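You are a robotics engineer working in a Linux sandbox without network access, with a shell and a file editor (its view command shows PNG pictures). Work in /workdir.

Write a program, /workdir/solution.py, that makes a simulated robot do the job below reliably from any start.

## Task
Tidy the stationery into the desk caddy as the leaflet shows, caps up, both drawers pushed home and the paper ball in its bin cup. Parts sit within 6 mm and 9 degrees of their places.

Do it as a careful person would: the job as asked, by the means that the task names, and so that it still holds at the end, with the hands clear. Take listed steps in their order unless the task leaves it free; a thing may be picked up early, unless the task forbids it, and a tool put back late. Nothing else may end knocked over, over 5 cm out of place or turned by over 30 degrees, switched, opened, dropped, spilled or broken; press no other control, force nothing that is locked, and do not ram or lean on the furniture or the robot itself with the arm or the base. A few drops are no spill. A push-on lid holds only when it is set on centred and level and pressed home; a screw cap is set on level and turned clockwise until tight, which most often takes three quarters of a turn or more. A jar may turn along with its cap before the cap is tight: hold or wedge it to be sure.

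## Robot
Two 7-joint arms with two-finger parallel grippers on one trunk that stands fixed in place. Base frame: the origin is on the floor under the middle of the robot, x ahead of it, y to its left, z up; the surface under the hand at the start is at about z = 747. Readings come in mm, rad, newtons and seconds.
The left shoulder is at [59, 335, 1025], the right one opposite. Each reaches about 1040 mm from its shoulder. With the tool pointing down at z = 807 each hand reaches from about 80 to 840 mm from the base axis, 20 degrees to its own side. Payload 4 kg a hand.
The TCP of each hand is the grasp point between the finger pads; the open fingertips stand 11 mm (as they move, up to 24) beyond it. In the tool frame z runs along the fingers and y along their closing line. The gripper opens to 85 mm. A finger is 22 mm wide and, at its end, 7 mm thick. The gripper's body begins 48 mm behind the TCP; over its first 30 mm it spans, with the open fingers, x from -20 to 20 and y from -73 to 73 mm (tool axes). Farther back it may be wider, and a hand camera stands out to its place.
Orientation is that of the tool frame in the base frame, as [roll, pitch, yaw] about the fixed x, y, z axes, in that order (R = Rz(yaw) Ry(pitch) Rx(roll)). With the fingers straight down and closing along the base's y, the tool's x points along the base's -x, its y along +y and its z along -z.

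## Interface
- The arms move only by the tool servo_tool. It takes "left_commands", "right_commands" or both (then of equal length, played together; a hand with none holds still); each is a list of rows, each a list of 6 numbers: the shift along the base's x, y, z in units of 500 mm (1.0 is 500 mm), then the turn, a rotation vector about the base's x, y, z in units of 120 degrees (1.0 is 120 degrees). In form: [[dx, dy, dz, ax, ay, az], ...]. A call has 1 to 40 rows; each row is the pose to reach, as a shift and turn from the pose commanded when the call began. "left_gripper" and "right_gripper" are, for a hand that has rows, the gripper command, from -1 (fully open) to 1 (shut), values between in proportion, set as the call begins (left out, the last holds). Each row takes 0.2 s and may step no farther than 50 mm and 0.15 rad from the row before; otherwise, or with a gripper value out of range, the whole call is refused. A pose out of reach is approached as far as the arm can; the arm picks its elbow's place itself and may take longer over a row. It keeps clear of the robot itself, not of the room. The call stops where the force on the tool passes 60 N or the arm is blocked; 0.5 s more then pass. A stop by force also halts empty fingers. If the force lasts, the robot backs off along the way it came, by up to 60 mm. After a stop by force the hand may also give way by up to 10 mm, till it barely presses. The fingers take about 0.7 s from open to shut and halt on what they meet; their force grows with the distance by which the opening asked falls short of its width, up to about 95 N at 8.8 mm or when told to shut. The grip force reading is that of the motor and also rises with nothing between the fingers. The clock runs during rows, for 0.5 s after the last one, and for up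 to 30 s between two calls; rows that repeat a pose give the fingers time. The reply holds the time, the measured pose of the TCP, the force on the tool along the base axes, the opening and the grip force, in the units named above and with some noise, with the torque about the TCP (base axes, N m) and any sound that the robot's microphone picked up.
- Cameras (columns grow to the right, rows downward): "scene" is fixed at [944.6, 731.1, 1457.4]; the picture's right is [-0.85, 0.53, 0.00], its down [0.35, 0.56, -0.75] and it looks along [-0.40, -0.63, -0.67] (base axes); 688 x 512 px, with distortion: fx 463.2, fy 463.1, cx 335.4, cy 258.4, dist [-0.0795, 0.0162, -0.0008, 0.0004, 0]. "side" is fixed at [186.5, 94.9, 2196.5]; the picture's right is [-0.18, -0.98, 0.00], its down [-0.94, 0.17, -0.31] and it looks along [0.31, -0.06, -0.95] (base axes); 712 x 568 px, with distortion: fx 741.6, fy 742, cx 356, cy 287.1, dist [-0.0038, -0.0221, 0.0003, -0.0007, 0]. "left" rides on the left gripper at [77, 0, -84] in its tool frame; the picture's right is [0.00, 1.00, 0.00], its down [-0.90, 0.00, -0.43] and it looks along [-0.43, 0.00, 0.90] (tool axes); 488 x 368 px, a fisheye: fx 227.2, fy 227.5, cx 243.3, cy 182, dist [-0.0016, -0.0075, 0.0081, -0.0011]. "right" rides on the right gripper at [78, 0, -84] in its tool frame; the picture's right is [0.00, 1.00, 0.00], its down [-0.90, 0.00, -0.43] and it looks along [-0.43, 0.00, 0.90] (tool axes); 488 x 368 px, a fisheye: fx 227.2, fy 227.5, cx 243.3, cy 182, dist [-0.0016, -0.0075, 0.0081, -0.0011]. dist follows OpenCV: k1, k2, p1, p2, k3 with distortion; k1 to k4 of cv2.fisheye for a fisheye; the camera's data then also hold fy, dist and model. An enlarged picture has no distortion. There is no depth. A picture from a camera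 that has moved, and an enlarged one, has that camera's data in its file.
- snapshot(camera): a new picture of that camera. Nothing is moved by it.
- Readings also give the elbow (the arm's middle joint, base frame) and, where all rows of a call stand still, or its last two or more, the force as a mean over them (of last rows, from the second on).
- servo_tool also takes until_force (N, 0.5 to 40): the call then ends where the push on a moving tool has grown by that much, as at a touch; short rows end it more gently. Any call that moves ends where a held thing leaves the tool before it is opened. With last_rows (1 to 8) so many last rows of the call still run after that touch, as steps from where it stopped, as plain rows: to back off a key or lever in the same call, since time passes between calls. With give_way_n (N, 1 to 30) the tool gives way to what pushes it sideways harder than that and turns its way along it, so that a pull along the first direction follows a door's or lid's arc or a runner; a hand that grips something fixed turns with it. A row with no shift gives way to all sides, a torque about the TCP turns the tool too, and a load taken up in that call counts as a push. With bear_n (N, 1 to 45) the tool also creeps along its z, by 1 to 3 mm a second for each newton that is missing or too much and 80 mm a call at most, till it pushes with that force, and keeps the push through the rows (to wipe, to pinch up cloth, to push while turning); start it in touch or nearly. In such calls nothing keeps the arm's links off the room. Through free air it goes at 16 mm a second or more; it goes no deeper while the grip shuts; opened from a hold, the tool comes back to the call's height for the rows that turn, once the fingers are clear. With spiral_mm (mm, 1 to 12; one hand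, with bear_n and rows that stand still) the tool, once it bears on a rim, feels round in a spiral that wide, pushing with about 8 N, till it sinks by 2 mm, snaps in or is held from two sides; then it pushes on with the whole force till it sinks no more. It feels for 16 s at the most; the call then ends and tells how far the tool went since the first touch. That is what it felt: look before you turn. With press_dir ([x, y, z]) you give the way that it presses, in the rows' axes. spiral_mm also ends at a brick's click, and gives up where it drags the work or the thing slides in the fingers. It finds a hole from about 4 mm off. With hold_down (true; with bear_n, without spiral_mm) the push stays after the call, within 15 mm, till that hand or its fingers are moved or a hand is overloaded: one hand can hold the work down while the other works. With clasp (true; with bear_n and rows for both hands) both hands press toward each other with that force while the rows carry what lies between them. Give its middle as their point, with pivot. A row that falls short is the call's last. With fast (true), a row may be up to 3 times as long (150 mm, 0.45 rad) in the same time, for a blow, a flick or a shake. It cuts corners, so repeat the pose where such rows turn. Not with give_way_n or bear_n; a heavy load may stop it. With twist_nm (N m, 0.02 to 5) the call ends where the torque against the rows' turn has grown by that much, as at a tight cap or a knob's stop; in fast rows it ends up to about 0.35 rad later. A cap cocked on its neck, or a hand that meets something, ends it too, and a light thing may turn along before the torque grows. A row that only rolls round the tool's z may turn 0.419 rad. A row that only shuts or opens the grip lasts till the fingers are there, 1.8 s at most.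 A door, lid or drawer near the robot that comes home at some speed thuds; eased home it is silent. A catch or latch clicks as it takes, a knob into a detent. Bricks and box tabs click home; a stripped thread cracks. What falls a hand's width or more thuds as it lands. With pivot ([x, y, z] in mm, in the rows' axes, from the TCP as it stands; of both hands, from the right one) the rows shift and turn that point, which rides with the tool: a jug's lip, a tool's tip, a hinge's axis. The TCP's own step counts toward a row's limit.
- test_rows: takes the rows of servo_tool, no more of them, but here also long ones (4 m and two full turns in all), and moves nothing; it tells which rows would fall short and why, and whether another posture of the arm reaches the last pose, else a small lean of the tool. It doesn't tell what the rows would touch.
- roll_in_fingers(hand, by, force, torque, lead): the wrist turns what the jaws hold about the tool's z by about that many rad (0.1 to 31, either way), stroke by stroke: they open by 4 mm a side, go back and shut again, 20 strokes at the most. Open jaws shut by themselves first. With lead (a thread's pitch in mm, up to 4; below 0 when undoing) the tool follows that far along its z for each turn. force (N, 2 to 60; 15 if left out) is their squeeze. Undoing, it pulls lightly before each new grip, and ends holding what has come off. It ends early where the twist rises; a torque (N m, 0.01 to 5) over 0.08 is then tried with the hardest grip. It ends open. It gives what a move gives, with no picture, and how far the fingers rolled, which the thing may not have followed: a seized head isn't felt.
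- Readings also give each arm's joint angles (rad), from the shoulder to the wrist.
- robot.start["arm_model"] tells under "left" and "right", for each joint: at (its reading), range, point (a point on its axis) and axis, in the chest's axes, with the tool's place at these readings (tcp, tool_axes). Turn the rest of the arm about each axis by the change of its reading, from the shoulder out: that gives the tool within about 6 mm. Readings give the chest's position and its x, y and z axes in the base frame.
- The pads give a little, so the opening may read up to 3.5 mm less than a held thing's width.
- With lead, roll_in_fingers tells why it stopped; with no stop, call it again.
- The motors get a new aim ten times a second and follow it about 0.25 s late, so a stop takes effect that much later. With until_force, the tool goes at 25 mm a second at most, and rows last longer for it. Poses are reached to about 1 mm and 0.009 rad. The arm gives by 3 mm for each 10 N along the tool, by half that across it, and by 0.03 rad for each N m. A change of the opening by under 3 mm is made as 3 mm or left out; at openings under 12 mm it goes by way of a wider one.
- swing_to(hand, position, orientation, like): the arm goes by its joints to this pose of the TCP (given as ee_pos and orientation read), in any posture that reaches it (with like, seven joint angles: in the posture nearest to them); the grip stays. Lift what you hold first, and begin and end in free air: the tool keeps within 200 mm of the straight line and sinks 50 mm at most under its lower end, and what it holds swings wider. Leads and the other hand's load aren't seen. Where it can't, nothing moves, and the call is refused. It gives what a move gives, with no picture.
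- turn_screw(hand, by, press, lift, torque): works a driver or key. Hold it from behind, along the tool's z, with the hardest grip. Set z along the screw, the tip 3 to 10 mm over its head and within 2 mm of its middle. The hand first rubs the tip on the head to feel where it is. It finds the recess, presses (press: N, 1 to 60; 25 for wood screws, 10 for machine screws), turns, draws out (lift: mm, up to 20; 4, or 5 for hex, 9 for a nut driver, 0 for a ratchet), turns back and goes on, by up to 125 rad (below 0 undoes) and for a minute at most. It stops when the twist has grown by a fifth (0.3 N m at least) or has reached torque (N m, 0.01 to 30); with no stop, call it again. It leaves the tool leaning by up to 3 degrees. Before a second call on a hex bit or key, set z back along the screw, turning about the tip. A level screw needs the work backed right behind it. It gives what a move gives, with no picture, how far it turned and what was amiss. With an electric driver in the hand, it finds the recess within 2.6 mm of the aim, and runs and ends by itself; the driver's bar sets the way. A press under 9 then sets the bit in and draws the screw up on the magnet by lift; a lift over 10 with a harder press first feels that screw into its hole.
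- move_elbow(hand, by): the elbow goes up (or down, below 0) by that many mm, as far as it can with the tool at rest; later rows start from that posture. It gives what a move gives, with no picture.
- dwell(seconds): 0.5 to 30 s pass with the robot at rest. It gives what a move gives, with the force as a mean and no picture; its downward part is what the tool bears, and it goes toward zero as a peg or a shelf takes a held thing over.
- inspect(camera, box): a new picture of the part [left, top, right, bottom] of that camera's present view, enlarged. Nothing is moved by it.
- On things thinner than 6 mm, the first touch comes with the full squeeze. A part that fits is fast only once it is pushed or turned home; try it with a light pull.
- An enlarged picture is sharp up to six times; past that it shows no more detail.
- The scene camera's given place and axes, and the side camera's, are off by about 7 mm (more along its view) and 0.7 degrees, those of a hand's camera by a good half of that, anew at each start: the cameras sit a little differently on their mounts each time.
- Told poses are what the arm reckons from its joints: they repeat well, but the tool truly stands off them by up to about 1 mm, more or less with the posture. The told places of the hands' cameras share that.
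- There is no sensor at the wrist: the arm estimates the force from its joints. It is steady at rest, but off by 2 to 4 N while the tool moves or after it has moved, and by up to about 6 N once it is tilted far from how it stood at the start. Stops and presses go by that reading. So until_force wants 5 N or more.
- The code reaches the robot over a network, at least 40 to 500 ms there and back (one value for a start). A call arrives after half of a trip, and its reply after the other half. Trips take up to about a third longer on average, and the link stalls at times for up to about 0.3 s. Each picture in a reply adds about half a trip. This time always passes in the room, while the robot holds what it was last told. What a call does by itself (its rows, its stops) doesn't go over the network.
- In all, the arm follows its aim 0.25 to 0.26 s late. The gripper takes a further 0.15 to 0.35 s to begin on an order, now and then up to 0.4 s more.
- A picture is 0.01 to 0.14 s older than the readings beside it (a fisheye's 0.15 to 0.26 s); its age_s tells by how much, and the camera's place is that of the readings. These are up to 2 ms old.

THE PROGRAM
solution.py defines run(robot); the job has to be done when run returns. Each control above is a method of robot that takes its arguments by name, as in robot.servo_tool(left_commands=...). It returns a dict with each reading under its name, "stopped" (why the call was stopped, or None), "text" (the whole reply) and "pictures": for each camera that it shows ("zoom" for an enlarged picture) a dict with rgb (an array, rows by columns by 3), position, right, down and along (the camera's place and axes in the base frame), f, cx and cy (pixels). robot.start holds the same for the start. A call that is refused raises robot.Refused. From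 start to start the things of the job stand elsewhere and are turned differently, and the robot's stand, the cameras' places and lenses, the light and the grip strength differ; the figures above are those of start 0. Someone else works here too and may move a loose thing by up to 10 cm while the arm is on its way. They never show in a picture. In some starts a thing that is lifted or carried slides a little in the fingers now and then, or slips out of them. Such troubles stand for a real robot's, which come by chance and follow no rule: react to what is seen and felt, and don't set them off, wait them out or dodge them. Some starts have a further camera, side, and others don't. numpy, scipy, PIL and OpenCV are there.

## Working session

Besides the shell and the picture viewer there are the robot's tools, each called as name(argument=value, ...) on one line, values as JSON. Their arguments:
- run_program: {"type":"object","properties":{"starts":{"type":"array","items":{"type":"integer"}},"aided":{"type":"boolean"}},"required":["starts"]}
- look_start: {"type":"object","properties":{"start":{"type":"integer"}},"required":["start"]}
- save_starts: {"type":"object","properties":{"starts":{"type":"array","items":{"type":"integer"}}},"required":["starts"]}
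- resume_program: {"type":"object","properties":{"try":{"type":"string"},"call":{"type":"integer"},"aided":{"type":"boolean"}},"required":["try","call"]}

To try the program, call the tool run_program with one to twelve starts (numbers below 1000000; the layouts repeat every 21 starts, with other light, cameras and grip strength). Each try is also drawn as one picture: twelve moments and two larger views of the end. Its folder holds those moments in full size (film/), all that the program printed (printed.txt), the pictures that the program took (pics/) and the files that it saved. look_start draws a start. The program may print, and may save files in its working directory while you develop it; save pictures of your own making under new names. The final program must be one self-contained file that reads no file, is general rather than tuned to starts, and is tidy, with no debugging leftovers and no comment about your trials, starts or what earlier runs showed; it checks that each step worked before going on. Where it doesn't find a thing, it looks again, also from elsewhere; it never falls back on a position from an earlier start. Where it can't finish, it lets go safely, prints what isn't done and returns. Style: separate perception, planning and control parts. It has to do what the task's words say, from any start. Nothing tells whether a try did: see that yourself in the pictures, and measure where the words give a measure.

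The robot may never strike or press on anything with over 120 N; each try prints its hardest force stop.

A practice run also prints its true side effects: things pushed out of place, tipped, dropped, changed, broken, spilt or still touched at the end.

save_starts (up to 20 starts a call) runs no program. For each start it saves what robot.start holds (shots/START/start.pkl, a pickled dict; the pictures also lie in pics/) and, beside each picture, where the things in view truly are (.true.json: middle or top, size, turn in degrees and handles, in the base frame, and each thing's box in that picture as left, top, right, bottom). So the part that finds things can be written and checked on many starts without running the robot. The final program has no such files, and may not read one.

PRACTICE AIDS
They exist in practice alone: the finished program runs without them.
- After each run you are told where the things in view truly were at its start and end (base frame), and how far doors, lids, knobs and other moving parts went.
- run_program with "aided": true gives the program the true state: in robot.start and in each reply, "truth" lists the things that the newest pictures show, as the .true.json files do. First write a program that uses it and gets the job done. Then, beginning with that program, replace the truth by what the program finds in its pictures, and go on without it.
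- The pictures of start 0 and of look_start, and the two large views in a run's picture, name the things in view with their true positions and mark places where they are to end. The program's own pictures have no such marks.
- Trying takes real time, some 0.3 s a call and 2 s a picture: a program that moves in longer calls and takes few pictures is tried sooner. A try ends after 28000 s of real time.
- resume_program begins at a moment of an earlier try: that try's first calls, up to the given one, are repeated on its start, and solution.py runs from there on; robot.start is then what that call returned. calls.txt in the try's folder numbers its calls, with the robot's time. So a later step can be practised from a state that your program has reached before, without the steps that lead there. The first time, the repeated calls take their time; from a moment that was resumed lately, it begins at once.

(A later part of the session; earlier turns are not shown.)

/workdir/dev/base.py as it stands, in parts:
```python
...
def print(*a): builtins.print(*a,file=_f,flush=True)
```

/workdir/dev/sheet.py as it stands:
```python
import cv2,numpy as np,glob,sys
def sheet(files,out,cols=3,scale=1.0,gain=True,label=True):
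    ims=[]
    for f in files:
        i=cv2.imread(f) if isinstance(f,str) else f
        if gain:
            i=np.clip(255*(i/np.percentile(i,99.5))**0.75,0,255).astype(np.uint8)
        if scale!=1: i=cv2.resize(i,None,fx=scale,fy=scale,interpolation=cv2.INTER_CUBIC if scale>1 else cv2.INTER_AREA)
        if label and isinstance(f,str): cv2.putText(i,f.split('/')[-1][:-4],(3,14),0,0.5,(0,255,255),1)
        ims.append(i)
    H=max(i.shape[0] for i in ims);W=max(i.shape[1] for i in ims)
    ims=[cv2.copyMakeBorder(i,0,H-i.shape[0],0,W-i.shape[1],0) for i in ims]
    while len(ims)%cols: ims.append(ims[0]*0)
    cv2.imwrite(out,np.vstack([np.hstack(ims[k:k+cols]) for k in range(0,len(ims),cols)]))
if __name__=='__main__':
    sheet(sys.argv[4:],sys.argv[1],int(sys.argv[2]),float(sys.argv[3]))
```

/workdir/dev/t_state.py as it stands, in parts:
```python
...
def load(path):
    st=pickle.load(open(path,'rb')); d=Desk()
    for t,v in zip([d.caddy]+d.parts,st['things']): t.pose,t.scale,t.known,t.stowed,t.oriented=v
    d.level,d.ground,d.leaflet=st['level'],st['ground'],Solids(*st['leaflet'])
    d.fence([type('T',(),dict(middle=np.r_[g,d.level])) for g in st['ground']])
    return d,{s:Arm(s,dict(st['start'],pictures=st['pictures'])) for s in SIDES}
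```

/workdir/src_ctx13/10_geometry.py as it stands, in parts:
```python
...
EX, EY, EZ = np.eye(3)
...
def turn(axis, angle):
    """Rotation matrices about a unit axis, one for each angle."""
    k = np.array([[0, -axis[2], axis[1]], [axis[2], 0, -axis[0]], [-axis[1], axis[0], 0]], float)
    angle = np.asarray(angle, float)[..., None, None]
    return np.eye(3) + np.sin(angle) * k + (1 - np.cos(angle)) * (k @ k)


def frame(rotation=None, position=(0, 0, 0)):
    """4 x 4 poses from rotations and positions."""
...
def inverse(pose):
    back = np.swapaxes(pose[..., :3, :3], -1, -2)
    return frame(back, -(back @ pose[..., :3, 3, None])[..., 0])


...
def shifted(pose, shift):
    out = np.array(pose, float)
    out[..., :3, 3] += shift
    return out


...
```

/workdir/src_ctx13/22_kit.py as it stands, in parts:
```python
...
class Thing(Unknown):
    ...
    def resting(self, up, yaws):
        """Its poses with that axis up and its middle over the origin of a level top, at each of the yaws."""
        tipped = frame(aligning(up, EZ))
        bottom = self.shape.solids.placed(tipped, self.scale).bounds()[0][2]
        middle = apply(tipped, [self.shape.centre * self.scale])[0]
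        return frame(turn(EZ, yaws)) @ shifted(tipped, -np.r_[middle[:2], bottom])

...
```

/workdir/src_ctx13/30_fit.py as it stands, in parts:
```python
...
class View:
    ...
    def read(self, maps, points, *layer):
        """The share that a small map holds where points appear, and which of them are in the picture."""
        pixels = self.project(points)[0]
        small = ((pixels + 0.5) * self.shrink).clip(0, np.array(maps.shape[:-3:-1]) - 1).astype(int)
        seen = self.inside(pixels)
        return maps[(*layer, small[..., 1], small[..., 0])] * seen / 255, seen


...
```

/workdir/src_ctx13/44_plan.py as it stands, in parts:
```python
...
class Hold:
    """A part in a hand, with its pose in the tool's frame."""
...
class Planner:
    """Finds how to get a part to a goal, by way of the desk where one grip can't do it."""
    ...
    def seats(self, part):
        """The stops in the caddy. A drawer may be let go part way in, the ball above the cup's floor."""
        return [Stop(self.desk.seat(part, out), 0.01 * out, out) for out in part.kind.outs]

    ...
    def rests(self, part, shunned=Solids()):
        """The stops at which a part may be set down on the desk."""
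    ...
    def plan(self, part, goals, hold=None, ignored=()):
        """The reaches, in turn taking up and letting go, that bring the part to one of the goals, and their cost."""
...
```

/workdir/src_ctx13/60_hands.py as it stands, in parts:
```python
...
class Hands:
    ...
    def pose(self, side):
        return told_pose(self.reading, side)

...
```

View /workdir/my/a.png

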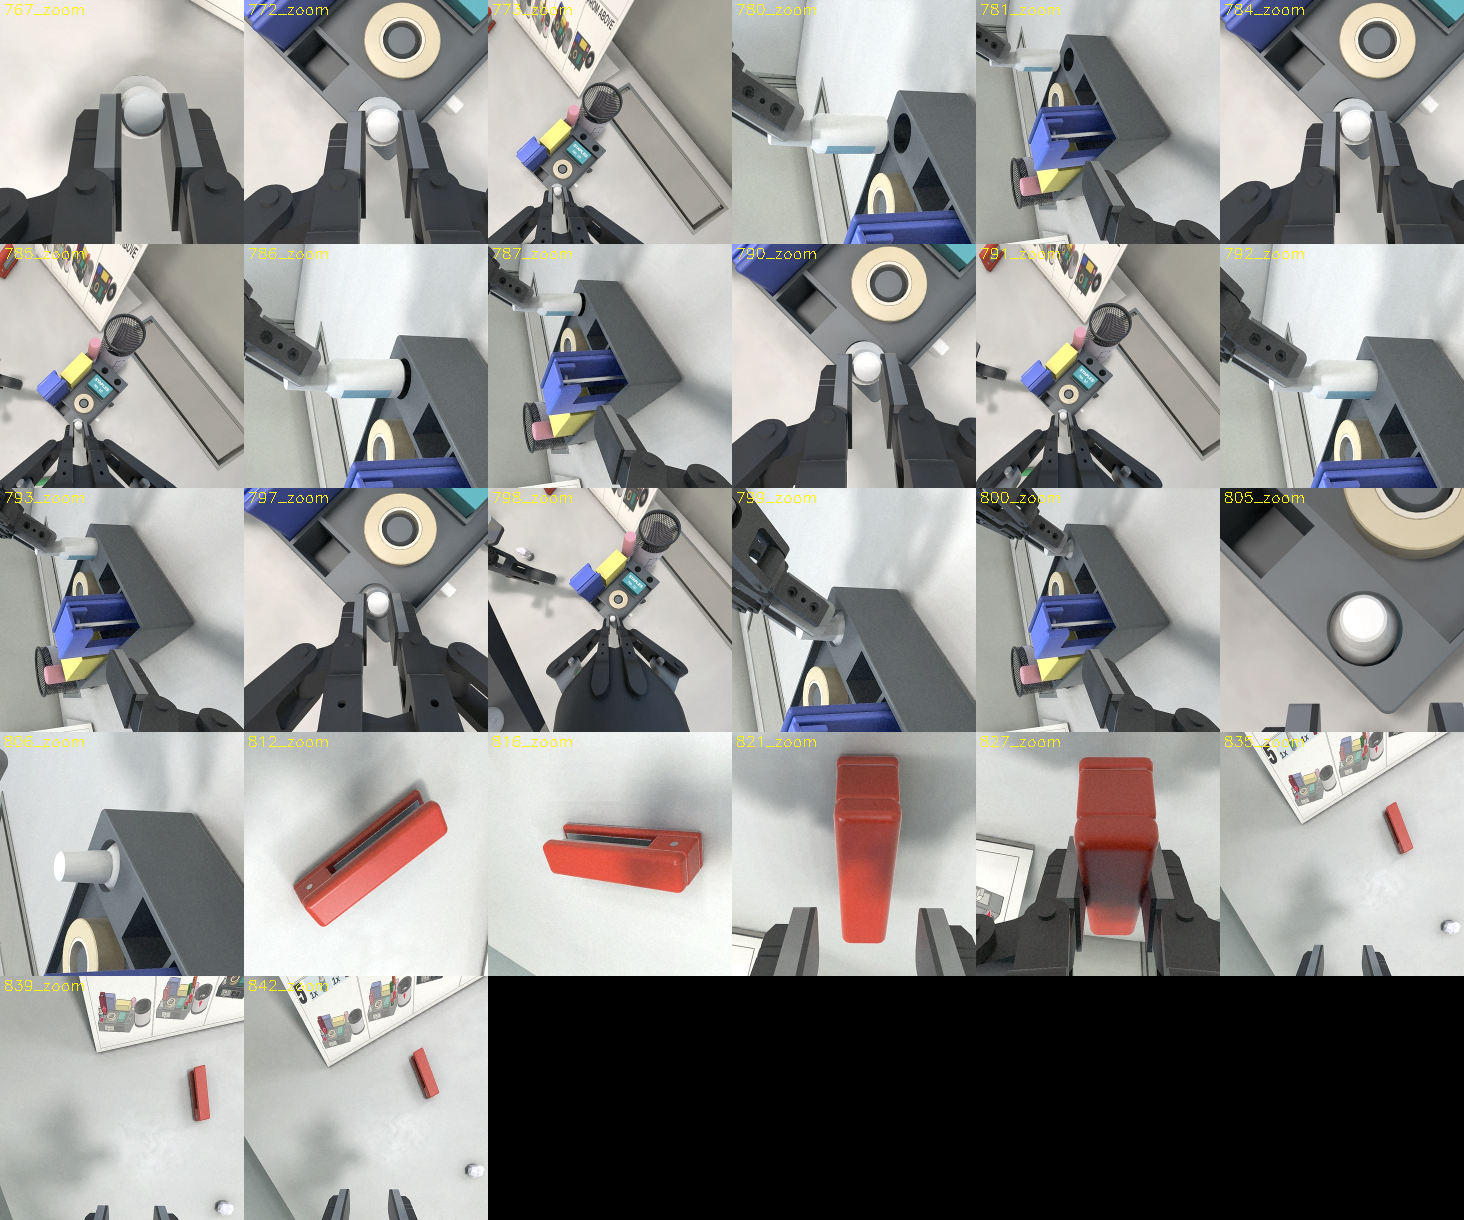

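```bash
cd /workdir && F=$(ls keep/053_start215/pics | grep png | sort -n | awk -F_ '$1>=846 && $1<=945 {print "keep/053_start215/pics/"$0}'); python3 dev/sheet.py my/a.png 7 0.45 $F; cat src/60_hands.py | sed -n 130,304p
```

```text
        self.hands, self.desk = hands, desk
        self.hold = None

    def holds(self, side):
        return self.hold is not None and self.hold.side == side

    def router(self, side, apart=0.0):
        """A router for one arm that keeps `apart` mm further off the other one; None leaves that one out."""
        hands, load, away = self.hands, hand_balls(self.hands.width(side)), []
        if self.holds(side):
            load, away = np.r_[load, self.hold.part.skin(self.hold.inside)], [self.hold.part]
        solids = self.desk.obstacles(*away)
        if apart is not None:
            solids += hands.solids(OTHER[side]).placed(np.eye(4), 1, apart)
        return Router(hands.arms[side], load, solids, self.desk.level)

    def _move(self, move, side, *arguments):
        """Makes a move, with which the held part rides along unless it leaves the fingers; gives what stopped it."""
        for _ in range(2):
            before = self.hands.pose(side)
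            stopped = move(side, *arguments)
            if self.holds(side):
                self.hold.part.pose = self.hands.pose(side) @ self.hold.inside
                self.check_hold(step_between(self.hands.pose(side), before)[:3] / 2)
            if not stopped or "left the tool" not in stopped:
                break
        return stopped

    def check_hold(self, back=np.zeros(3)):
        """Gives the held part up as lost, about that far back on its way, if the fingers no longer feel it."""
        hold = self.hold
        if not self.hands.feels(hold.side):
            self.hold, hold.part.pose = None, shifted(hold.part.pose, back)
            hold.part.lose()
            self.hands.grip(hold.side, hold.width + 2 * GAP)
            raise Setback(f"the {hold.part.kind.name} slipped out of the fingers")

    def line(self, side, target, pace=15.0, force=None, within=2.5):
        """Moves straight to a pose, once the other hand is out of the way; gives whether a touch ended the move."""
        hands, other = self.hands, OTHER[side]
        balls = hands.arms[side].balls(hands.joints(side), self.router(side).load)
        shifts = np.linspace(0, 1, 4)[:, None] * (target - hands.pose(side))[:3, 3]
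        gaps = hands.solids(other).clearance(carried(frame(None, shifts), balls)).min(1)
        if gaps.min() < 25: dev_note('NEAR', None, side, gaps.round())  #DEV
        if gaps.min() < min(gaps[0] - 1, 10) and not self.holds(other):
            self.park(other, target)
        return self._straight(side, target, pace, force, within)

    def _straight(self, side, target, pace, force, within):
        """Moves straight to a pose and makes good what is missed of it."""
        for _ in range(3):
            stopped = self._move(self.hands.line, side, target, pace, force)
            if stopped and not force:
                raise Setback(f"the {side} arm was stopped: {stopped}")
            distance, angle = gap(self.hands.pose(side), target)
            if stopped or distance + angle < within:
                return bool(stopped)
        if distance + angle > within + 3:
            raise Setback(f"the {side} hand fell {distance:.0f} mm short")
        return False

    def rise(self, side):
        """Lifts the hand into free air."""
        gate = self.router(side).gate(self.hands.pose(side))
        if gap(gate, self.hands.pose(side))[0] > 1:
            self._straight(side, gate, 15, None, 4)

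    def follow(self, side, route, tool):
        """Swings through the postures of a route that ends with the tool at a pose; gives False if that is refused."""
        for via in route:
            stride, start = self.STRIDE, self.hands.joints(side)
            while start is not via:
                count = int(np.abs(via - start).max() / stride) + 1
                joints = via if count == 1 else start + (via - start) / count
                pose = tool if joints is route[-1] else self.hands.arms[side].forward(joints)[0]
                try:
                    if stopped := self._move(self.hands.swing, side, joints, pose):
                        raise Setback(f"the {side} arm was stopped: {stopped}")
                    start = joints
                except Refusal:
                    if stride < self.STRIDE:
                        return False
                    stride /= 3
        return True

    def travel(self, side, tools, joints, apart=0.0, tries=3):
        """Goes to the first of some tool poses, each with a rough posture, that it finds a way to."""
        self.rise(side)
        router = self.router(side)
        joints, exact = self.hands.arms[side].solve(tools, joints)
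        rooms = self.router(side, apart).room(joints)
        roomy = rooms > np.minimum(self.router(side, None).hand_room(tools) - 1, Router.MARGIN - 5)
        for i in np.flatnonzero(exact & roomy)[:tries]:
            route = router.route(self.hands.joints(side), joints[i])
            if route and self.follow(side, route, tools[i]):
                return True
        return False

    def go(self, side, poses):
        """Goes to the first of the tool poses, in a posture from which straight moves lead through the others."""
        arm = self.hands.arms[side]
        gate = self.router(side, None).gate(poses[0])
        joints, costs = arm.postures(np.array([gate, *poses]))
        links = self.router(side, None).solids.clearance(arm.link_balls(joints)[1], 20).min((0, 2))
        costs = np.r_[costs[:1].clip(0, 6), costs[1:]].max(0) + 0.5 * np.ptp(joints, axis=0).max(-1) ** 2
        costs += Router.length(self.hands.joints(side), joints[0]) / 2500 + 0.1 * (20 - links)
        order = np.argsort(costs)[:np.count_nonzero(costs < costs.min() + 2.5)]
        gates = np.broadcast_to(gate, (len(order), 4, 4))
        if not len(order) or not self.travel(side, gates[:1], joints[0, order[:1]], 60):
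            if not self.holds(OTHER[side]):
                self.park(OTHER[side], gate)
            if not len(order) or not self.travel(side, gates, joints[0, order]):
                raise Setback(f"no way for the {side} hand")
        if gap(gate, poses[0])[0] > 1 and self.line(side, poses[0], 5, TOUCH):
            self.line(side, gate)
            raise Setback(f"the {side} hand met something on its way down")

    def park(self, side, busy=None):
        """Takes a hand up and out to its own side, away from a tool pose where the other one will work."""
        arm = self.hands.arms[side]
        places = grid((260, 360, 460), arm.outward * np.array([330, 450, 560]), self.desk.level + np.array([330, 450]))
        tools = frame(DOWNWARD, places)
        free = self.router(side, None).hand_room(tools) > Router.MARGIN
        places, tools = places[free], tools[free]
        joints, costs = arm.postures(tools)
        costs += Router.length(self.hands.joints(side), joints) / 2500
        if busy is not None:
            costs += np.clip(600 - np.linalg.norm(places[:, :2] - busy[:2, 3], axis=1), 0, None)[:, None] / 40
        place, posture = np.unravel_index(np.argsort(costs, None)[:np.count_nonzero(np.isfinite(costs))], costs.shape)
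        if not self.travel(side, tools[place], joints[place, posture]):
            raise Setback(f"no way to park the {side} hand")

    def hidden(self, points, eyes, sides, sought):
        """Which points the arms of those sides, or things other than the sought ones, hide from each eye."""
        solids = self.desk.solids(*sought, grow=-1)
        balls = np.concatenate([self.hands.balls(side) for side in sides])
        return np.reshape([solids.hides(points, eye) | balls_hide(balls, points, eye) for eye in eyes],
                          (-1, len(points)))

    def unseen(self, side, points, *sought):
        """The share of the points that a hand's camera can't see from where it is."""
        hidden = self.hidden(points, [self.hands.eye(side)], SIDES, sought)[0]
        return np.mean(hidden | ~self.hands.in_sight(side, points))

    def face(self, points, sought, wish, sides, distances, staying):
        """Brings the camera of one of the hands to see the points on the sought things; gives its side.

        `wish` rates sights from the points to an eye; `staying` is what it costs to look from where a hand is.
        """
        hands, centre, options = self.hands, (points.min(0) + points.max(0)) / 2, []

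        def merit(eyes, hidden):
            return 6 * hidden + np.linalg.norm(eyes - centre, axis=1) / 220 + wish(unit(eyes - centre))

        for side in sides:
            arm = hands.arms[side]
            here = merit(hands.eye(side)[None], self.unseen(side, points, *sought))[0]
            options.append((here + staying, side, None, None))
            tools, eyes = viewpoints(arm, centre, distances)
            joints, costs = arm.postures(tools.reshape(-1, 4, 4))
            costs = 0.5 * costs + Router.length(hands.joints(side), joints) / 1300 + 0.5
            router = self.router(side, 35)
            useful = np.isfinite(costs).reshape(len(eyes), -1).any(1)
            useful &= router.solids.clearance(as_balls(eyes, 25.0)) > Router.MARGIN
            merits = np.full(len(eyes), np.inf)
            merits[useful] = merit(eyes[useful], self.hidden(points, eyes[useful], [OTHER[side]], sought).mean(1))
            costs += np.repeat(merits, tools.shape[1])[:, None]
            best = np.argsort(costs, None)[:min(700, np.count_nonzero(np.isfinite(costs)))]
            pose, posture = np.unravel_index(best, costs.shape)
            roomy = router.room(joints[pose, posture]) > Router.MARGIN
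            options += [(costs[i, j], side, tools.reshape(-1, 4, 4)[i], joints[i, j])
                        for i, j in zip(pose[roomy][:12], posture[roomy])]
        for _, side, tool, joints in sorted(options, key=lambda option: option[0]):
            if tool is None or self.travel(side, tool[None], joints[None]):
                return side
```

View /workdir/my/a.png

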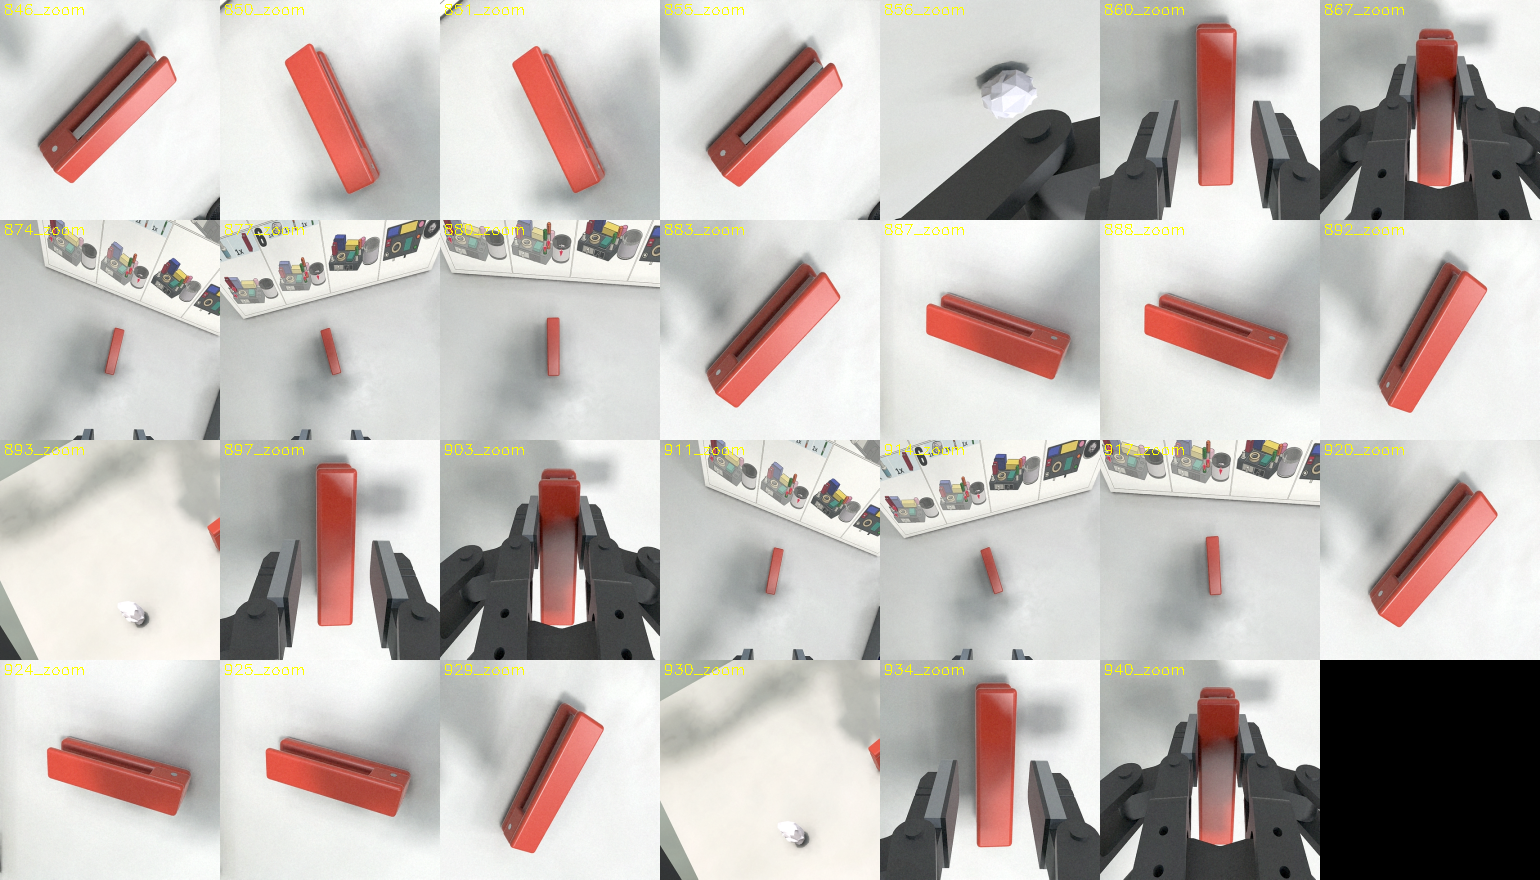

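```bash
cd /workdir && cat dev/t_state.py | cut -c1-220; ls -d keep/*173* keep/*_start5 keep/*start26 keep/*start47 2>/dev/null; for d in keep/*_start*; do n=${d##*start}; if [ $((n%21)) = 5 ]; then echo $d $(ls $d | grep state | tr '\n' ' '); fi; done; grep -n "class Kind" -A58 src/22_kit.py; grep -n "def leaflet_steps" -A62 src/22_kit.py
```

```text
exec(open('/workdir/dev/lib.py').read())
def load(path):
    st=pickle.load(open(path,'rb')); d=Desk()
    for t,v in zip([d.caddy]+d.parts,st['things']): t.pose,t.scale,t.known,t.stowed,t.oriented=v
    d.level,d.ground,d.leaflet=st['level'],st['ground'],Solids(*st['leaflet'])
    d.fence([type('T',(),dict(middle=np.r_[g,d.level])) for g in st['ground']])
    return d,{s:Arm(s,dict(st['start'],pictures=st['pictures'])) for s in SIDES}
keep/043_start173
keep/024_start68 state0131.pkl state0246.pkl state0372.pkl state0456.pkl state0509.pkl state0567.pkl state0625.pkl state0688.pkl state0742.pkl state0830.pkl state0889.pkl state0948.pkl
keep/031_start89 state0131.pkl state0424.pkl state0546.pkl state0607.pkl state0664.pkl state0721.pkl state1890.pkl state1975.pkl state2096.pkl state2226.pkl
keep/033_start68 state0127.pkl
keep/033_start89 state0114.pkl
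keep/034_start68 state0127.pkl
keep/035_start110 state0109.pkl state0223.pkl state0345.pkl state0414.pkl state0481.pkl state0547.pkl state0610.pkl state0672.pkl state0725.pkl state0826.pkl state0885.pkl state0943.pkl
keep/043_start173
keep/044_start131 state0116.pkl state0253.pkl state0454.pkl state0564.pkl state0772.pkl
keep/053_start215
203:class Kind:
204-    """What is known of a part, and where the leaflet puts it."""
205-    name: str
206-    shape: Shape
207-    seat: np.ndarray = None      # its pose in the caddy
208-    depth: float = 0.0           # how far it goes into the caddy
209-    pinches: tuple = ()          # closing axes, each with the box of the part that the pads may bear on
210-    ups: tuple = (EZ,)           # its axes that can point up while it rests, the usual one first
211-    steady: int = 1              # so many of those are fit to set it down on
212-    turns: int = 1               # so many turns about its z look alike
213-    squeezes: tuple = FIRMLY
214-    way: np.ndarray = field(default_factory=lambda: EZ)    # out of its seat
215-    outs: tuple = (0,)           # how far short of its seat it may be let go
216-    leeway: float = 4.0          # how far from its seat it may lie in the end
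217-    crumpled: bool = False       # its outline is too vague to measure it between the fingers
218-    reversible: bool = False     # it is the same upside down
219-
220-    @property
221-    def slides(self):
222-        return self.way[2] == 0
223-
224-    @property
225-    def twins(self):
226-        return frame(turn(EZ, np.arange(self.turns) * 2 * np.pi / self.turns))
227-
228-
229-def leaflet_steps():
230-    """The parts in the order of the leaflet's steps."""
231-    whole = ((-200,) * 3, (200,) * 3)
232-    flat = ((EX, whole), (EY, whole), (EZ, whole))
233-    across = flat[:1]
234-
235-    def in_pocket(name, shape, rotation=np.eye(3)):
236-        low, high = shape.solids.placed(frame(rotation)).bounds()
237-        seat = frame(rotation, np.r_[np.mean(POCKETS[name], 0) - (low + high)[:2] / 2, FLOOR - low[2]])
238-        return name, shape, seat, CADDY_TOP - FLOOR
239-
240-    def in_hole(name, shape):
241-        return name, shape, frame(None, np.r_[HOLES[name][0], FLOOR]), CADDY_TOP - FLOOR
242-
243-    def drawer(name, colour):
244-        front = ((-30, -60, 0), (30, -32.5, 40))
245-        return Kind(name, drawer_shape(colour), frame(None, (BAYS[name], -29.2, 6.0)), 93.8,
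246-                    ((EX, whole), (EY, front), (EZ, whole)), (EZ, -EY, EX, -EX, -EZ), 4,
247-                    way=-EY, outs=(6, 40), leeway=1.6)
248-
249-    def marker(colour):
250-        return Kind(*in_hole(colour + " marker", marker_shape(colour)), across, (EY, EZ), 1, ROUND)
251-
252-    return [
253-        [drawer("grey drawer", "grey"), drawer("black drawer", "dark")],
254-        [Kind("staple box", staples_shape(), frame(None, (29.75, -21.0, TRAY)), 4.6, flat, ANY_SIDE, 6, 2, GENTLY),
255-         Kind("tape", tape_shape(), frame(None, np.r_[PEG, TRAY]), 12.4, across, (EZ, EY), 1, ROUND, reversible=True)],
256-        [Kind(*in_pocket("punch", punch_shape(), ON_END), flat[1:], ANY_SIDE, 4, 1, HARD),
257-         Kind(*in_pocket("memo block", block_shape(36.3, 17.2, 72.8, "yellow")), flat, ANY_SIDE, 6, 2, reversible=True),
258-         Kind(*in_hole("paste stick", paste_shape()), across, (EZ, EY), 2, ROUND)],
259-        [Kind(*in_hole("correction fluid", fluid_shape()), across, (EZ, EY), 2, ROUND),
260-         Kind(*in_pocket("stapler", stapler_shape(), ON_END), flat[1:], (EZ, EY, -EY, -EX, -EZ), 4)],
261-        [Kind("paper ball", ball_shape(), frame(None, np.r_[CUP, 4.0]), 92.3,
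229:def leaflet_steps():
230-    """The parts in the order of the leaflet's steps."""
231-    whole = ((-200,) * 3, (200,) * 3)
232-    flat = ((EX, whole), (EY, whole), (EZ, whole))
233-    across = flat[:1]
234-
235-    def in_pocket(name, shape, rotation=np.eye(3)):
236-        low, high = shape.solids.placed(frame(rotation)).bounds()
237-        seat = frame(rotation, np.r_[np.mean(POCKETS[name], 0) - (low + high)[:2] / 2, FLOOR - low[2]])
238-        return name, shape, seat, CADDY_TOP - FLOOR
239-
240-    def in_hole(name, shape):
241-        return name, shape, frame(None, np.r_[HOLES[name][0], FLOOR]), CADDY_TOP - FLOOR
242-
243-    def drawer(name, colour):
244-        front = ((-30, -60, 0), (30, -32.5, 40))
245-        return Kind(name, drawer_shape(colour), frame(None, (BAYS[name], -29.2, 6.0)), 93.8,
246-                    ((EX, whole), (EY, front), (EZ, whole)), (EZ, -EY, EX, -EX, -EZ), 4,
247-                    way=-EY, outs=(6, 40), leeway=1.6)
248-
249-    def marker(colour):
250-        return Kind(*in_hole(colour + " marker", marker_shape(colour)), across, (EY, EZ), 1, ROUND)
251-
252-    return [
253-        [drawer("grey drawer", "grey"), drawer("black drawer", "dark")],
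254-        [Kind("staple box", staples_shape(), frame(None, (29.75, -21.0, TRAY)), 4.6, flat, ANY_SIDE, 6, 2, GENTLY),
255-         Kind("tape", tape_shape(), frame(None, np.r_[PEG, TRAY]), 12.4, across, (EZ, EY), 1, ROUND, reversible=True)],
256-        [Kind(*in_pocket("punch", punch_shape(), ON_END), flat[1:], ANY_SIDE, 4, 1, HARD),
257-         Kind(*in_pocket("memo block", block_shape(36.3, 17.2, 72.8, "yellow")), flat, ANY_SIDE, 6, 2, reversible=True),
258-         Kind(*in_hole("paste stick", paste_shape()), across, (EZ, EY), 2, ROUND)],
259-        [Kind(*in_hole("correction fluid", fluid_shape()), across, (EZ, EY), 2, ROUND),
260-         Kind(*in_pocket("stapler", stapler_shape(), ON_END), flat[1:], (EZ, EY, -EY, -EX, -EZ), 4)],
261-        [Kind("paper ball", ball_shape(), frame(None, np.r_[CUP, 4.0]), 92.3,
262-              ((EX, ((-20, -4, 12), (20, 4, 20))),), (EZ,), 1, ROUND, DEEPLY,
263-              outs=(40, 55, 70), leeway=30.0, crumpled=True, reversible=True),
264-         marker("orange"), marker("green")]]
265-
266-
267-class Unknown:
268-    """A pose and a size that fits to the pictures may change."""
269-
270-    def __init__(self, pose=None, scale=1.0):
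271-        self.pose = np.eye(4) if pose is None else np.array(pose)
272-        self.scale = scale
273-
274-
275-class Thing(Unknown):
276-    """The caddy or one of the parts, as the robot believes it to be."""
277-
278-    def __init__(self, kind, pose=None, scale=1.0):
279-        super().__init__(pose, scale)
280-        self.kind, self.shape = kind, kind.shape
281-        self.known = pose is not None
282-        self.oriented = False    # it is settled which way round it lies
283-        self.strayed = False     # it has left its pose, and is likely somewhere near
284-        self.stowed = None       # its pose in the caddy's frame, once it is in its place
285-
286-    @property
287-    def seated(self):
288-        return self.stowed is not None
289-
290-    def lose(self):
291-        self.known, self.oriented, self.strayed, self.stowed = False, False, True, None
```

```bash
cd /workdir && grep -n "^class Thing" -A235 src/22_kit.py | cut -d- -f2- ; grep -n "def stapler" -A16 src/22_kit.py
```

```text
275:class Thing(Unknown):
    """The caddy or one of the parts, as the robot believes it to be."""

    def __init__(self, kind, pose=None, scale=1.0):
        super().__init__(pose, scale)
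        self.kind, self.shape = kind, kind.shape
        self.known = pose is not None
        self.oriented = False    # it is settled which way round it lies
        self.strayed = False     # it has left its pose, and is likely somewhere near
        self.stowed = None       # its pose in the caddy's frame, once it is in its place

    @property
    def seated(self):
        return self.stowed is not None

    def lose(self):
        self.known, self.oriented, self.strayed, self.stowed = False, False, True, None

    def solids(self, grow=0.0):
        return self.shape.solids.placed(self.pose, self.scale, grow)

    def screen(self, grow):
        return self.shape.screen.placed(self.pose, self.scale, grow)

    @property
    def middle(self):
        return apply(self.pose, [self.shape.centre * self.scale])[0]

    @property
    def radius(self):
        low, high = self.shape.solids.bounds()
        return np.linalg.norm(high - low) / 2 * self.scale

    def resting(self, up, yaws):
        """Its poses with that axis up and its middle over the origin of a level top, at each of the yaws."""
        tipped = frame(aligning(up, EZ))
        bottom = self.shape.solids.placed(tipped, self.scale).bounds()[0][2]
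        middle = apply(tipped, [self.shape.centre * self.scale])[0]
        return frame(turn(EZ, yaws)) @ shifted(tipped, -np.r_[middle[:2], bottom])

    def skin(self, pose):
        return carried(pose, as_balls(self.shape.skin * self.scale, 1.0))

    def outside(self, margin=0.0):
        """Points on the box round it that a camera should see."""
        low, high = np.array(self.shape.solids.bounds()) * self.scale + [[-margin], [margin]]
        points = apply(self.pose, grid(*np.linspace(low, high, 3).T))
        points[:, 2] = np.maximum(points[:, 2], self.bottom + 3)
        return points

    @property
    def lengthwise(self):
        """That of its axes along which it reaches farthest over the desk."""
        reaches = np.linalg.norm(self.pose[:2, :3], axis=0) * np.ptp(self.shape.solids.bounds(), axis=0)
        return self.pose[:3, reaches.argmax()]

    @property
    def bottom(self):
        return self.solids().bounds()[0][2]

    @property
    def upward(self):
        """The direction of what would point up if it rested on the nearest of its sides."""
        up = self.pose[2, :3]
        lying = self.kind.turns == ROUND and abs(up[2]) < 0.7
        return self.pose[:3, :3] @ unit(up * ((1, 1, 0) if lying else np.abs(up) == np.abs(up).max()))

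    @property
    def askew(self):
        return self.upward[2] < 0.998

    def turned(self, rotation):
        """Its pose after a turn on the spot."""
        return frame(rotation, self.middle) @ shifted(self.pose, -self.middle)

    def half_turns(self, axes=None):
        """Its other poses after a half turn about each of its own axes, or of the given ones."""
        poses = [self.turned(turn(axis, np.pi)) for axis in (self.pose[:3, :3].T if axes is None else axes)]
        return [pose for pose in poses if likeness_gap(self, pose, self.pose)[1] > 90]

    def nearby(self, turning=True):
        """Its pose, and those that are easily taken for it: shifted lengthwise, or after a half turn on the spot."""
        if self.kind.reversible:
            return [self.pose] if self.pose[2, 2] > -0.5 else self.half_turns()[:1]
        turned = self.half_turns(None if self.strayed or self.askew else [EZ])
        shifts = (0, -6, 6, -13, 13) if turned else (0,)
        poses = [self.pose, *turned] if turning else [self.pose]
        return [shifted(pose, shift * self.lengthwise) for pose in poses for shift in shifts]


class Desk:
    """All that the robot believes about the desk."""

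    def __init__(self):
        self.level = 750.0
        self.caddy = Thing(Kind("caddy", caddy_shape()))
        self.parts = [Thing(kind) for step in leaflet_steps() for kind in step]
        self.leaflet = Solids()
        self.unseen = block((640, -1500, 0), (2000, 1500, self.level + 300)) + block(
            (200, -1500, 0), (2000, 1500, self.level + 120))
        self.ground = np.zeros((0, 2))     # points that are known to lie over the desk's top

    def solids(self, *without, grow=0.0):
        things = [thing for thing in [self.caddy, *self.parts] if thing.known and thing not in without]
        return sum((thing.solids(grow) for thing in things), self.leaflet)

    def obstacles(self, *without):
        """What the hands keep clear of: the things, the places where strayed ones may be, and the unseen room."""
        solids = self.solids(*without) + self.unseen
        for thing in [self.caddy, *self.parts]:
            if thing.strayed and not thing.known:
                middle, reach = thing.middle[:2], 100 + thing.radius
                solids += block(np.r_[middle - reach, 0], np.r_[middle + reach, self.level + 100], True)
        return solids

    def room(self, thing, points):
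        """How far points are from the desk's top and from all things but that one, the caddy's hollows being open."""
        caddy, balls = self.caddy, as_balls(points[:, :3])
        parts = self.loose() if thing is caddy else [part for part in self.parts if part.known and part is not thing]
        gaps = [points[:, 2] - self.level, sum((part.solids() for part in parts), Solids()).clearance(balls)]
        if thing is not caddy:
            hollows = caddy_hollows().placed(caddy.pose, caddy.scale)
            gaps.append(np.maximum(caddy.solids().clearance(balls), -hollows.clearance(balls)))
        return np.min(gaps, 0)

    def bears(self, thing, pose):
        """Whether the desk or another thing would bear a thing at a pose, without its being sunk into them."""
        skin = thing.skin(pose)
        gaps = self.room(thing, skin)
        return gaps.min() < 8 and np.mean(gaps < -4) < 0.15 and skin[:, 2].min() > self.level - 6

    def props(self, thing, pose):
        """Whether a part at a pose is off the desk's top, or near enough to another thing to lean on it."""
        skin = thing.skin(pose)
        leaning = skin[:, 2].min() > self.level + 3 or self.solids(thing).clearance(skin).min() < 2
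        return leaning and thing is not self.caddy

    def loose(self):
        return [part for part in self.parts if part.known and not part.seated]

    def seat(self, part, out=0.0):
        """Where the part belongs, or so far out of there."""
        kind, scale = part.kind, self.caddy.scale
        return self.caddy.pose @ frame(kind.seat[:3, :3], kind.seat[:3, 3] * scale + out * kind.way)

    def way(self, part):
        return self.caddy.pose[:3, :3] @ part.kind.way

    def offset(self, part):
        """How far a part is short of its seat and beside the way there (mm), and turned from it (degrees)."""
        seat, way = self.seat(part), self.way(part)
        shift = part.middle - apply(seat, [part.shape.centre * part.scale])[0]
        return shift @ way, np.linalg.norm(np.cross(shift, way)), likeness_gap(part, part.pose, seat)[1]

    def entries(self, thing):
        """The poses at which a part that was lost on the way into its seat may have come to rest there."""
        if thing.strayed and thing is not self.caddy:
            (short, beside, _), kind = self.offset(thing), thing.kind
            if short < kind.depth + (25 if kind.slides else 100) and beside < kind.leeway + 12:
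                return [self.seat(thing, out) for out in (np.arange(0, kind.depth, 7) if kind.slides else [0])]
        return []

    def at_home(self, part):
        out, beside, angle = self.offset(part)
        return out < part.kind.leeway and max(-out, beside) < max(part.kind.leeway, 4) and angle < 7 and part.known

    def in_bay(self, part):
        out, beside, angle = self.offset(part)
        return part.kind.slides and -4 < out < 60 and beside < 4 and angle < 7

    def settle(self, part):
        """Counts a part as put away, or no longer, by where it lies; gives whether it is."""
        part.stowed = inverse(self.caddy.pose) @ part.pose if self.at_home(part) else None
        return part.seated

    def follow_caddy(self):
        for part in self.parts:
            if part.seated:
                part.pose = self.caddy.pose @ part.stowed

    def mouth(self, part):
        """Points on the caddy round the opening that a part goes into."""
        middle = apply(self.seat(part), [part.shape.centre * part.scale])[0]
        x, y, _ = apply(inverse(self.caddy.pose), [middle])[0] / self.caddy.scale
        if part.kind.slides:
            points = grid(x + np.array([-45, 0, 45]), [FRONT - 1], (3, 25, CADDY_TOP + 1))
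        else:
            points = grid(x + np.array([-45, 0, 45]), y + np.array([-45, 0, 45]), [CADDY_TOP + 1])
        return apply(self.caddy.pose, points * self.caddy.scale)

    def footprint(self, pose):
        """The room that the caddy takes at a pose, with what the drawers need before it until they are in."""
        ahead = 20 if all(part.seated for part in self.parts if part.kind.slides) else 135
        solids = block((-90, FRONT, -10), (90, -FRONT, 100)) + block((-62, FRONT - ahead, -10), (62, FRONT, 100))
        solids += block(np.r_[np.subtract(CUP, 42), -10], np.r_[np.add(CUP, 42), 100], True)
        return solids.placed(pose, self.caddy.scale)

    def fence(self, things, headroom=0.0):
        """Keeps the arms to the part of the desk round the leaflet and those things, and so far above it.

        A wall stands past the desk's left end, and low screens at its far side and its right end.
        """
        middles, board = np.array([thing.middle for thing in things]), self.leaflet.poses[0]
        rightward, top = board[:3, 0], self.level + 420
        left_arm = [(450, 330, self.level)]
        places = (np.r_[middles, left_arm] - board[:3, 3]) @ rightward
        ends = (block((-2000, -2000, 0), (min(places.min() - 130, -430), 2000, 3000))
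                + block((max(places.max() + 200, 850), -2000, 0), (2000, 2000, top)))
        far = max(middles[:, 0].max() + 130, self.caddy.middle[0] + 290, 930)
        self.ground = middles[:, :2]
        self.unseen = (block((far, -1500, 0), (2000, 1500, top)) + block((-500, -1500, 0), (170, 1500, top - 200))
                       + ends.placed(frame(aligning(EX, rightward), board[:3, 3] * (1, 1, 0))))
        if headroom:
            self.unseen += block((0, -1500, 0), (2000, 1500, self.level + headroom))
108:def stapler_shape():
109-    """The sole is at z = 0, the hinge toward +x."""
110-    shape = Shape()
111-    shape.box((-46.7, -10.35, 0), (46.7, 10.35, 5.8), "red", 1.8)
112-    shape.box((-46.8, -10.35, 18.3), (46.8, 10.35, 28.4), "red", 3.0)
113-    shape.box((23.3, -10.3, 4.5), (46.9, 10.3, 21), None, 1.1)
114-    shape.box((-43, -5.3, 10.8), (24, 5.3, 21), None, 0.2)
115-    shape.rim((-43, -6.5, 6.4), (19, 6.5, 6.4), EZ, 1)
116-    shape.field((46.9, -6, 9), (46.9, 6, 19), EX, "red hinge")
117-    shape.field((-43, -6, 11), (-43, 6, 18), -EX, "steel")
118-    for side in (-1, 1):
119-        for x in (25, 30):
120-            shape.field((x, side * 10.3, 9), (x + 5, side * 10.3, 19), side * EY, "red hinge")
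121-        for x in (-42, -33):
122-            shape.field((x, side * 5.3, 11), (x + 9, side * 5.3, 17), side * EY, "steel")
123-    shape.bulk = block(*shape.solids.bounds())
124-    return shape
```

```bash
cd /workdir && cat > dev/t_hold.py <<'EOF'
exec(open('/workdir/dev/t_state.py').read())
d,arms=load('keep/035_start110/state0725.pkl')
P=Planner(arms,d); st=[p for p in d.parts if p.kind.name=='stapler'][0]
print([p.kind.name for p in d.parts if p.seated], d.caddy.middle, d.level)
def show(r,c): print(round(c,1),' > '.join(f"{x.side[0]}{np.degrees(np.arccos(-x.tool[2,2])):.0f}/w{x.width:.0f}@{x.tool[:3,3].round()} up{x.stop.pose[2,:3].round(1)}" for x in r or []))
st.pose=shifted(st.resting(-EZ,np.array([0.]))[0],[0,0,0])
yaw=np.radians(-156)-np.arctan2(st.pose[1,0],st.pose[0,0])
st.pose=shifted(st.resting(-EZ,np.array([yaw]))[0],[776,80,d.level])
t=time.time(); r,c=P.plan(st,P.seats(st)); show(r,c); print(time.time()-t)
inside=inverse(r[0].tool)@r[0].stop.pose
print(inside.round(2))
for dx,dz,a in [(0,0,0),(0,0,2),(0,0,-2),(0,2,0),(0,-2,0),(0,-4,0),(2,0,0),(-2,0,0),(0,0,5),(0,0,-5),(0,0,10),(0,0,-10)]:
    h=Hold(r[0].side,st,frame(turn(EY,np.radians(a)),(dx,0,dz))@inside,r[0].width)
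    t=time.time(); print(dx,dz,a,end=' '); show(*P.plan(st,P.seats(st),h)); print('     rests',end=' '); show(*P.plan(st,P.rests(st),h))
EOF
OMP_NUM_THREADS=1 python3 dev/t_hold.py; cat keep/053_start215/pics/867_zoom.json keep/053_start215/pics/860_zoom.json; sed -n 1,129p src/60_hands.py
```

```text
['grey drawer', 'black drawer', 'staple box', 'tape', 'punch', 'memo block', 'paste stick', 'correction fluid'] [ 716.3  -253.28  802.43] 753.9388243814216
6.6 l10/w21@[793.  89. 783.] up[-0.1 -0.1 -1. ] > l90/w21@[494. -70. 822.] up[-1.  0.  0.] > r0/w21@[500. -80. 849.] up[-1.  0.  0.] > r0/w21@[ 598. -258.  855.] up[-1.  0.  0.]
0.8551023006439209
[[ -1.     0.     0.   -20.46]
 [ -0.    -1.    -0.    -0.  ]
 [ -0.     0.     1.    -2.44]
 [  0.     0.     0.     1.  ]]
0 0 0 4.4 l90/w21@[494. -70. 822.] up[-1.  0.  0.] > r0/w21@[500. -80. 849.] up[-1.  0.  0.] > r0/w21@[ 598. -258.  855.] up[-1.  0.  0.]
     rests 1.3 l90/w21@[654.  30. 822.] up[-1.  0.  0.]
0 0 2 4.4 l88/w21@[494. -70. 822.] up[-1.  0.  0.] > r0/w21@[500. -80. 849.] up[-1.  0.  0.] > r0/w21@[ 598. -258.  855.] up[-1.  0.  0.]
     rests 1.3 l88/w21@[654.  30. 822.] up[-1.  0.  0.]
0 0 -2 inf 
     rests inf 
0 2 0 4.4 l90/w21@[493. -68. 822.] up[-1.  0.  0.] > r0/w21@[500. -80. 849.] up[-1.  0.  0.] > r0/w21@[ 598. -258.  855.] up[-1.  0.  0.]
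     rests 1.3 l90/w21@[653.  32. 822.] up[-1.  0.  0.]
0 -2 0 4.4 l90/w21@[495. -71. 822.] up[-1.  0.  0.] > r0/w21@[500. -80. 849.] up[-1.  0.  0.] > r0/w21@[ 598. -258.  855.] up[-1.  0.  0.]
     rests 1.3 l90/w21@[655.  29. 822.] up[-1.  0.  0.]
0 -4 0 4.4 l90/w21@[496. -73. 822.] up[-1.  0.  0.] > r0/w21@[500. -80. 849.] up[-1.  0.  0.] > r0/w21@[ 598. -258.  855.] up[-1.  0.  0.]
     rests 1.3 l90/w21@[656.  27. 822.] up[-1.  0.  0.]
2 0 0 4.4 l90/w21@[494. -70. 820.] up[-1.  0.  0.] > r0/w21@[500. -80. 849.] up[-1.  0.  0.] > r0/w21@[ 598. -258.  855.] up[-1.  0.  0.]
     rests 1.3 l90/w21@[654.  30. 820.] up[-1.  0.  0.]
-2 0 0 4.4 l90/w21@[494. -70. 824.] up[-1.  0.  0.] > r0/w21@[500. -80. 849.] up[-1.  0.  0.] > r0/w21@[ 598. -258.  855.] up[-1.  0.  0.]
     rests 1.3 l90/w21@[654.  30. 824.] up[-1.  0.  0.]
0 0 5 4.3 l85/w21@[ 460. -148.  822.] up[-1.  0.  0.] > r0/w21@[ 460. -160.  849.] up[-1.  0.  0.] > r0/w21@[ 598. -258.  855.] up[-1.  0.  0.]
     rests 1.2 l85/w21@[654.  30. 822.] up[-1.  0.  0.]
0 0 -5 inf 
     rests inf 
0 0 10 4.2 l80/w21@[506. -70. 822.] up[-1.  0.  0.] > r0/w21@[500. -80. 849.] up[-1.  0.  0.] > r0/w21@[ 598. -258.  855.] up[-1.  0.  0.]
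     rests 1.1 l80/w21@[654.  30. 822.] up[-1.  0.  0.]
0 0 -10 inf 
     rests inf 
{"position": [837.6, 104.6, 925.2], "right": [-0.0323, -0.9983, 0.0489], "down": [-0.9617, 0.0444, 0.2705], "along": [-0.2722, -0.0384, -0.9615], "f": 453.7, "cx": 249.3, "cy": 77.3, "age_s": 0.161}{"position": [828.3, 106.5, 934.7], "right": [-0.0408, -0.9979, 0.0492], "down": [-0.9613, 0.0527, 0.2704], "along": [-0.2725, -0.0363, -0.9615], "f": 655.6, "cx": 246.6, "cy": 153.7, "age_s": 0.176}# ======================================================================================
# Control
# ======================================================================================

SIDES = ("left", "right")
OTHER = dict(zip(SIDES, SIDES[::-1]))
HOLDING = 0.45   # N of grip force that tell of something between the fingers
TOUCH = 8.0      # N at which a careful move ends
DOWNWARD = np.diag([1.0, -1, -1])    # the axes of a tool that points down, with its camera on the far side


class Hands:
    """The robot's arms, fingers and hand cameras."""

    LEAST_CHANGE = 3.0    # mm; the jaws don't follow a smaller change of their opening

    def __init__(self, robot):
        self.robot, self.reading = robot, robot.start
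        self.arms = {side: Arm(side, robot.start) for side in SIDES}
        self.cameras = {side: Camera(side) for side in SIDES}
        self.lenses = {side: robot.start["pictures"][side] for side in SIDES}
        self.aims = {side: self.pose(side) for side in SIDES}
        self.settled = True

    def pose(self, side):
        return told_pose(self.reading, side)

    def joints(self, side):
        return np.array(self.reading[side + "_joint angles"])

    def width(self, side):
        return self.reading[side + "_gripper_width"]

    def pinch(self, side):
        return self.reading[side + "_finger_force"]

    def eye(self, side):
        return (self.pose(side) @ self.arms[side].camera)[:3, 3]

    def balls(self, side):
        links = self.arms[side].link_balls(self.joints(side))[1]
        return np.r_[carried(self.pose(side), hand_balls(self.width(side))), links]

    def solids(self, side):
        return self.arms[side].solids(self.joints(side), self.width(side))

    def _command(self, control, **arguments):
        """Gives why the robot stopped short, if it did."""
        try:
            self.reading = control(**arguments)
        except self.robot.Refused as refusal:
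            dev_refused(self, arguments, refusal)  #DEV
            raise Refusal(f"the robot refused a move: {refusal}") from None
        self.settled = False
        dev_reply(self, control, arguments)  #DEV
        return self.reading["stopped"]

    def _aimed(self, side, target, stopped):
        """Reckons the commanded pose, which rows count from; the tool scatters round it by about a millimetre."""
        missed = step_between(target, self.pose(side))
        self.cameras[side].error = Unknown()
        self.aims[side] = nudged(target, missed * (1 if stopped or np.linalg.norm(missed[:3]) > 2 else 0.3))
        return stopped

    def swing(self, side, joints, tool):
        angles = Rotation.from_matrix(tool[:3, :3]).as_euler("xyz")
        return self._aimed(side, tool, self._command(self.robot.swing_to, hand=side, position=tool[:3, 3].tolist(),
                                                     orientation=angles.tolist(), like=joints.tolist()))

    def line(self, side, target, pace, force):
        """Moves the tool straight to a pose by `pace` mm a row, ending at a push of `force` N if one is given."""
        step = step_between(self.aims[side], target)
        count = min(int(max(np.linalg.norm(step[:3]), 150 * np.linalg.norm(step[3:])) / pace) + 1, 40)
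        rows = np.linspace(0, 1, count + 1)[1:, None] * step / np.repeat([500, np.radians(120)], 3)
        arguments = {side + "_commands": rows.tolist()} | ({"until_force": force} if force else {})
        return self._aimed(side, target, self._command(self.robot.servo_tool, **arguments))

    def grip(self, side, width):
        arguments = {side + "_commands": [[0.0] * 6], side + "_gripper": float(np.clip(1 - width / 42.5, -1, 1))}
        if self._command(self.robot.servo_tool, **arguments):
            self._command(self.robot.servo_tool, **arguments)
            self.aims[side] = self.pose(side)

    def settle(self):
        if not self.settled:
            self._command(self.robot.dwell, seconds=0.5)
            self.settled = True

    def feels(self, side):
        """Whether there is something between the fingers; a weak reading is taken again at rest."""
        if self.pinch(side) < HOLDING:
            self._command(self.robot.dwell, seconds=0.5)
        return self.pinch(side) > HOLDING

    def pixels(self, side, points):
        """Where points appear in the whole fisheye picture."""
        lens = self.lenses[side]
        x, y, z = apply(inverse(self.pose(side) @ self.arms[side].camera), points).T
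        angle = np.arctan2(np.hypot(x, y), z)
        return lens["f"] * angle[:, None] * unit(np.c_[x, y]) + (lens["cx"], lens["cy"])

    def in_sight(self, side, points):
        pixels = self.pixels(side, points)
        middle = np.array(self.lenses[side]["rgb"].shape[1::-1]) / 2
        return np.all(np.abs(pixels - middle) < np.minimum(middle - 4, 200), 1)

    def picture(self, side, box, distance):
        """An enlarged view of a box of the fisheye picture, for things about that far away."""
        self.settle()
        reply = self.robot.inspect(camera=side, box=[int(edge) for edge in box])
        dev_picture(reply)  #DEV
        balls = np.concatenate([self.balls(each) for each in SIDES])
        return View(reply["pictures"]["zoom"], self.pose(side), self.cameras[side], balls, distance)

    def zoom(self, side, points):
        """An enlarged view of the points from where the hand is."""
        size = np.array(self.lenses[side]["rgb"].shape[1::-1])
        pixels = self.pixels(side, points).clip(np.maximum(size / 2 - 200, 0), np.minimum(size / 2 + 200, size))
        half = np.clip(np.ptp(pixels, axis=0).max() / 2 + 6, 38, size.min() / 2 - 10)
        middle = ((pixels.min(0) + pixels.max(0)) / 2).clip(half, size - half)
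        return self.picture(side, np.r_[middle - half, middle + half], np.linalg.norm(points.mean(0) - self.eye(side)))


class Mover:
    """Moves the hands clear of the things on the desk and of each other, and keeps track of what is held."""

    STRIDE = 0.9    # rad of a joint in one swing, so that the arm keeps to the planned way

    def __init__(self, hands, desk):
```

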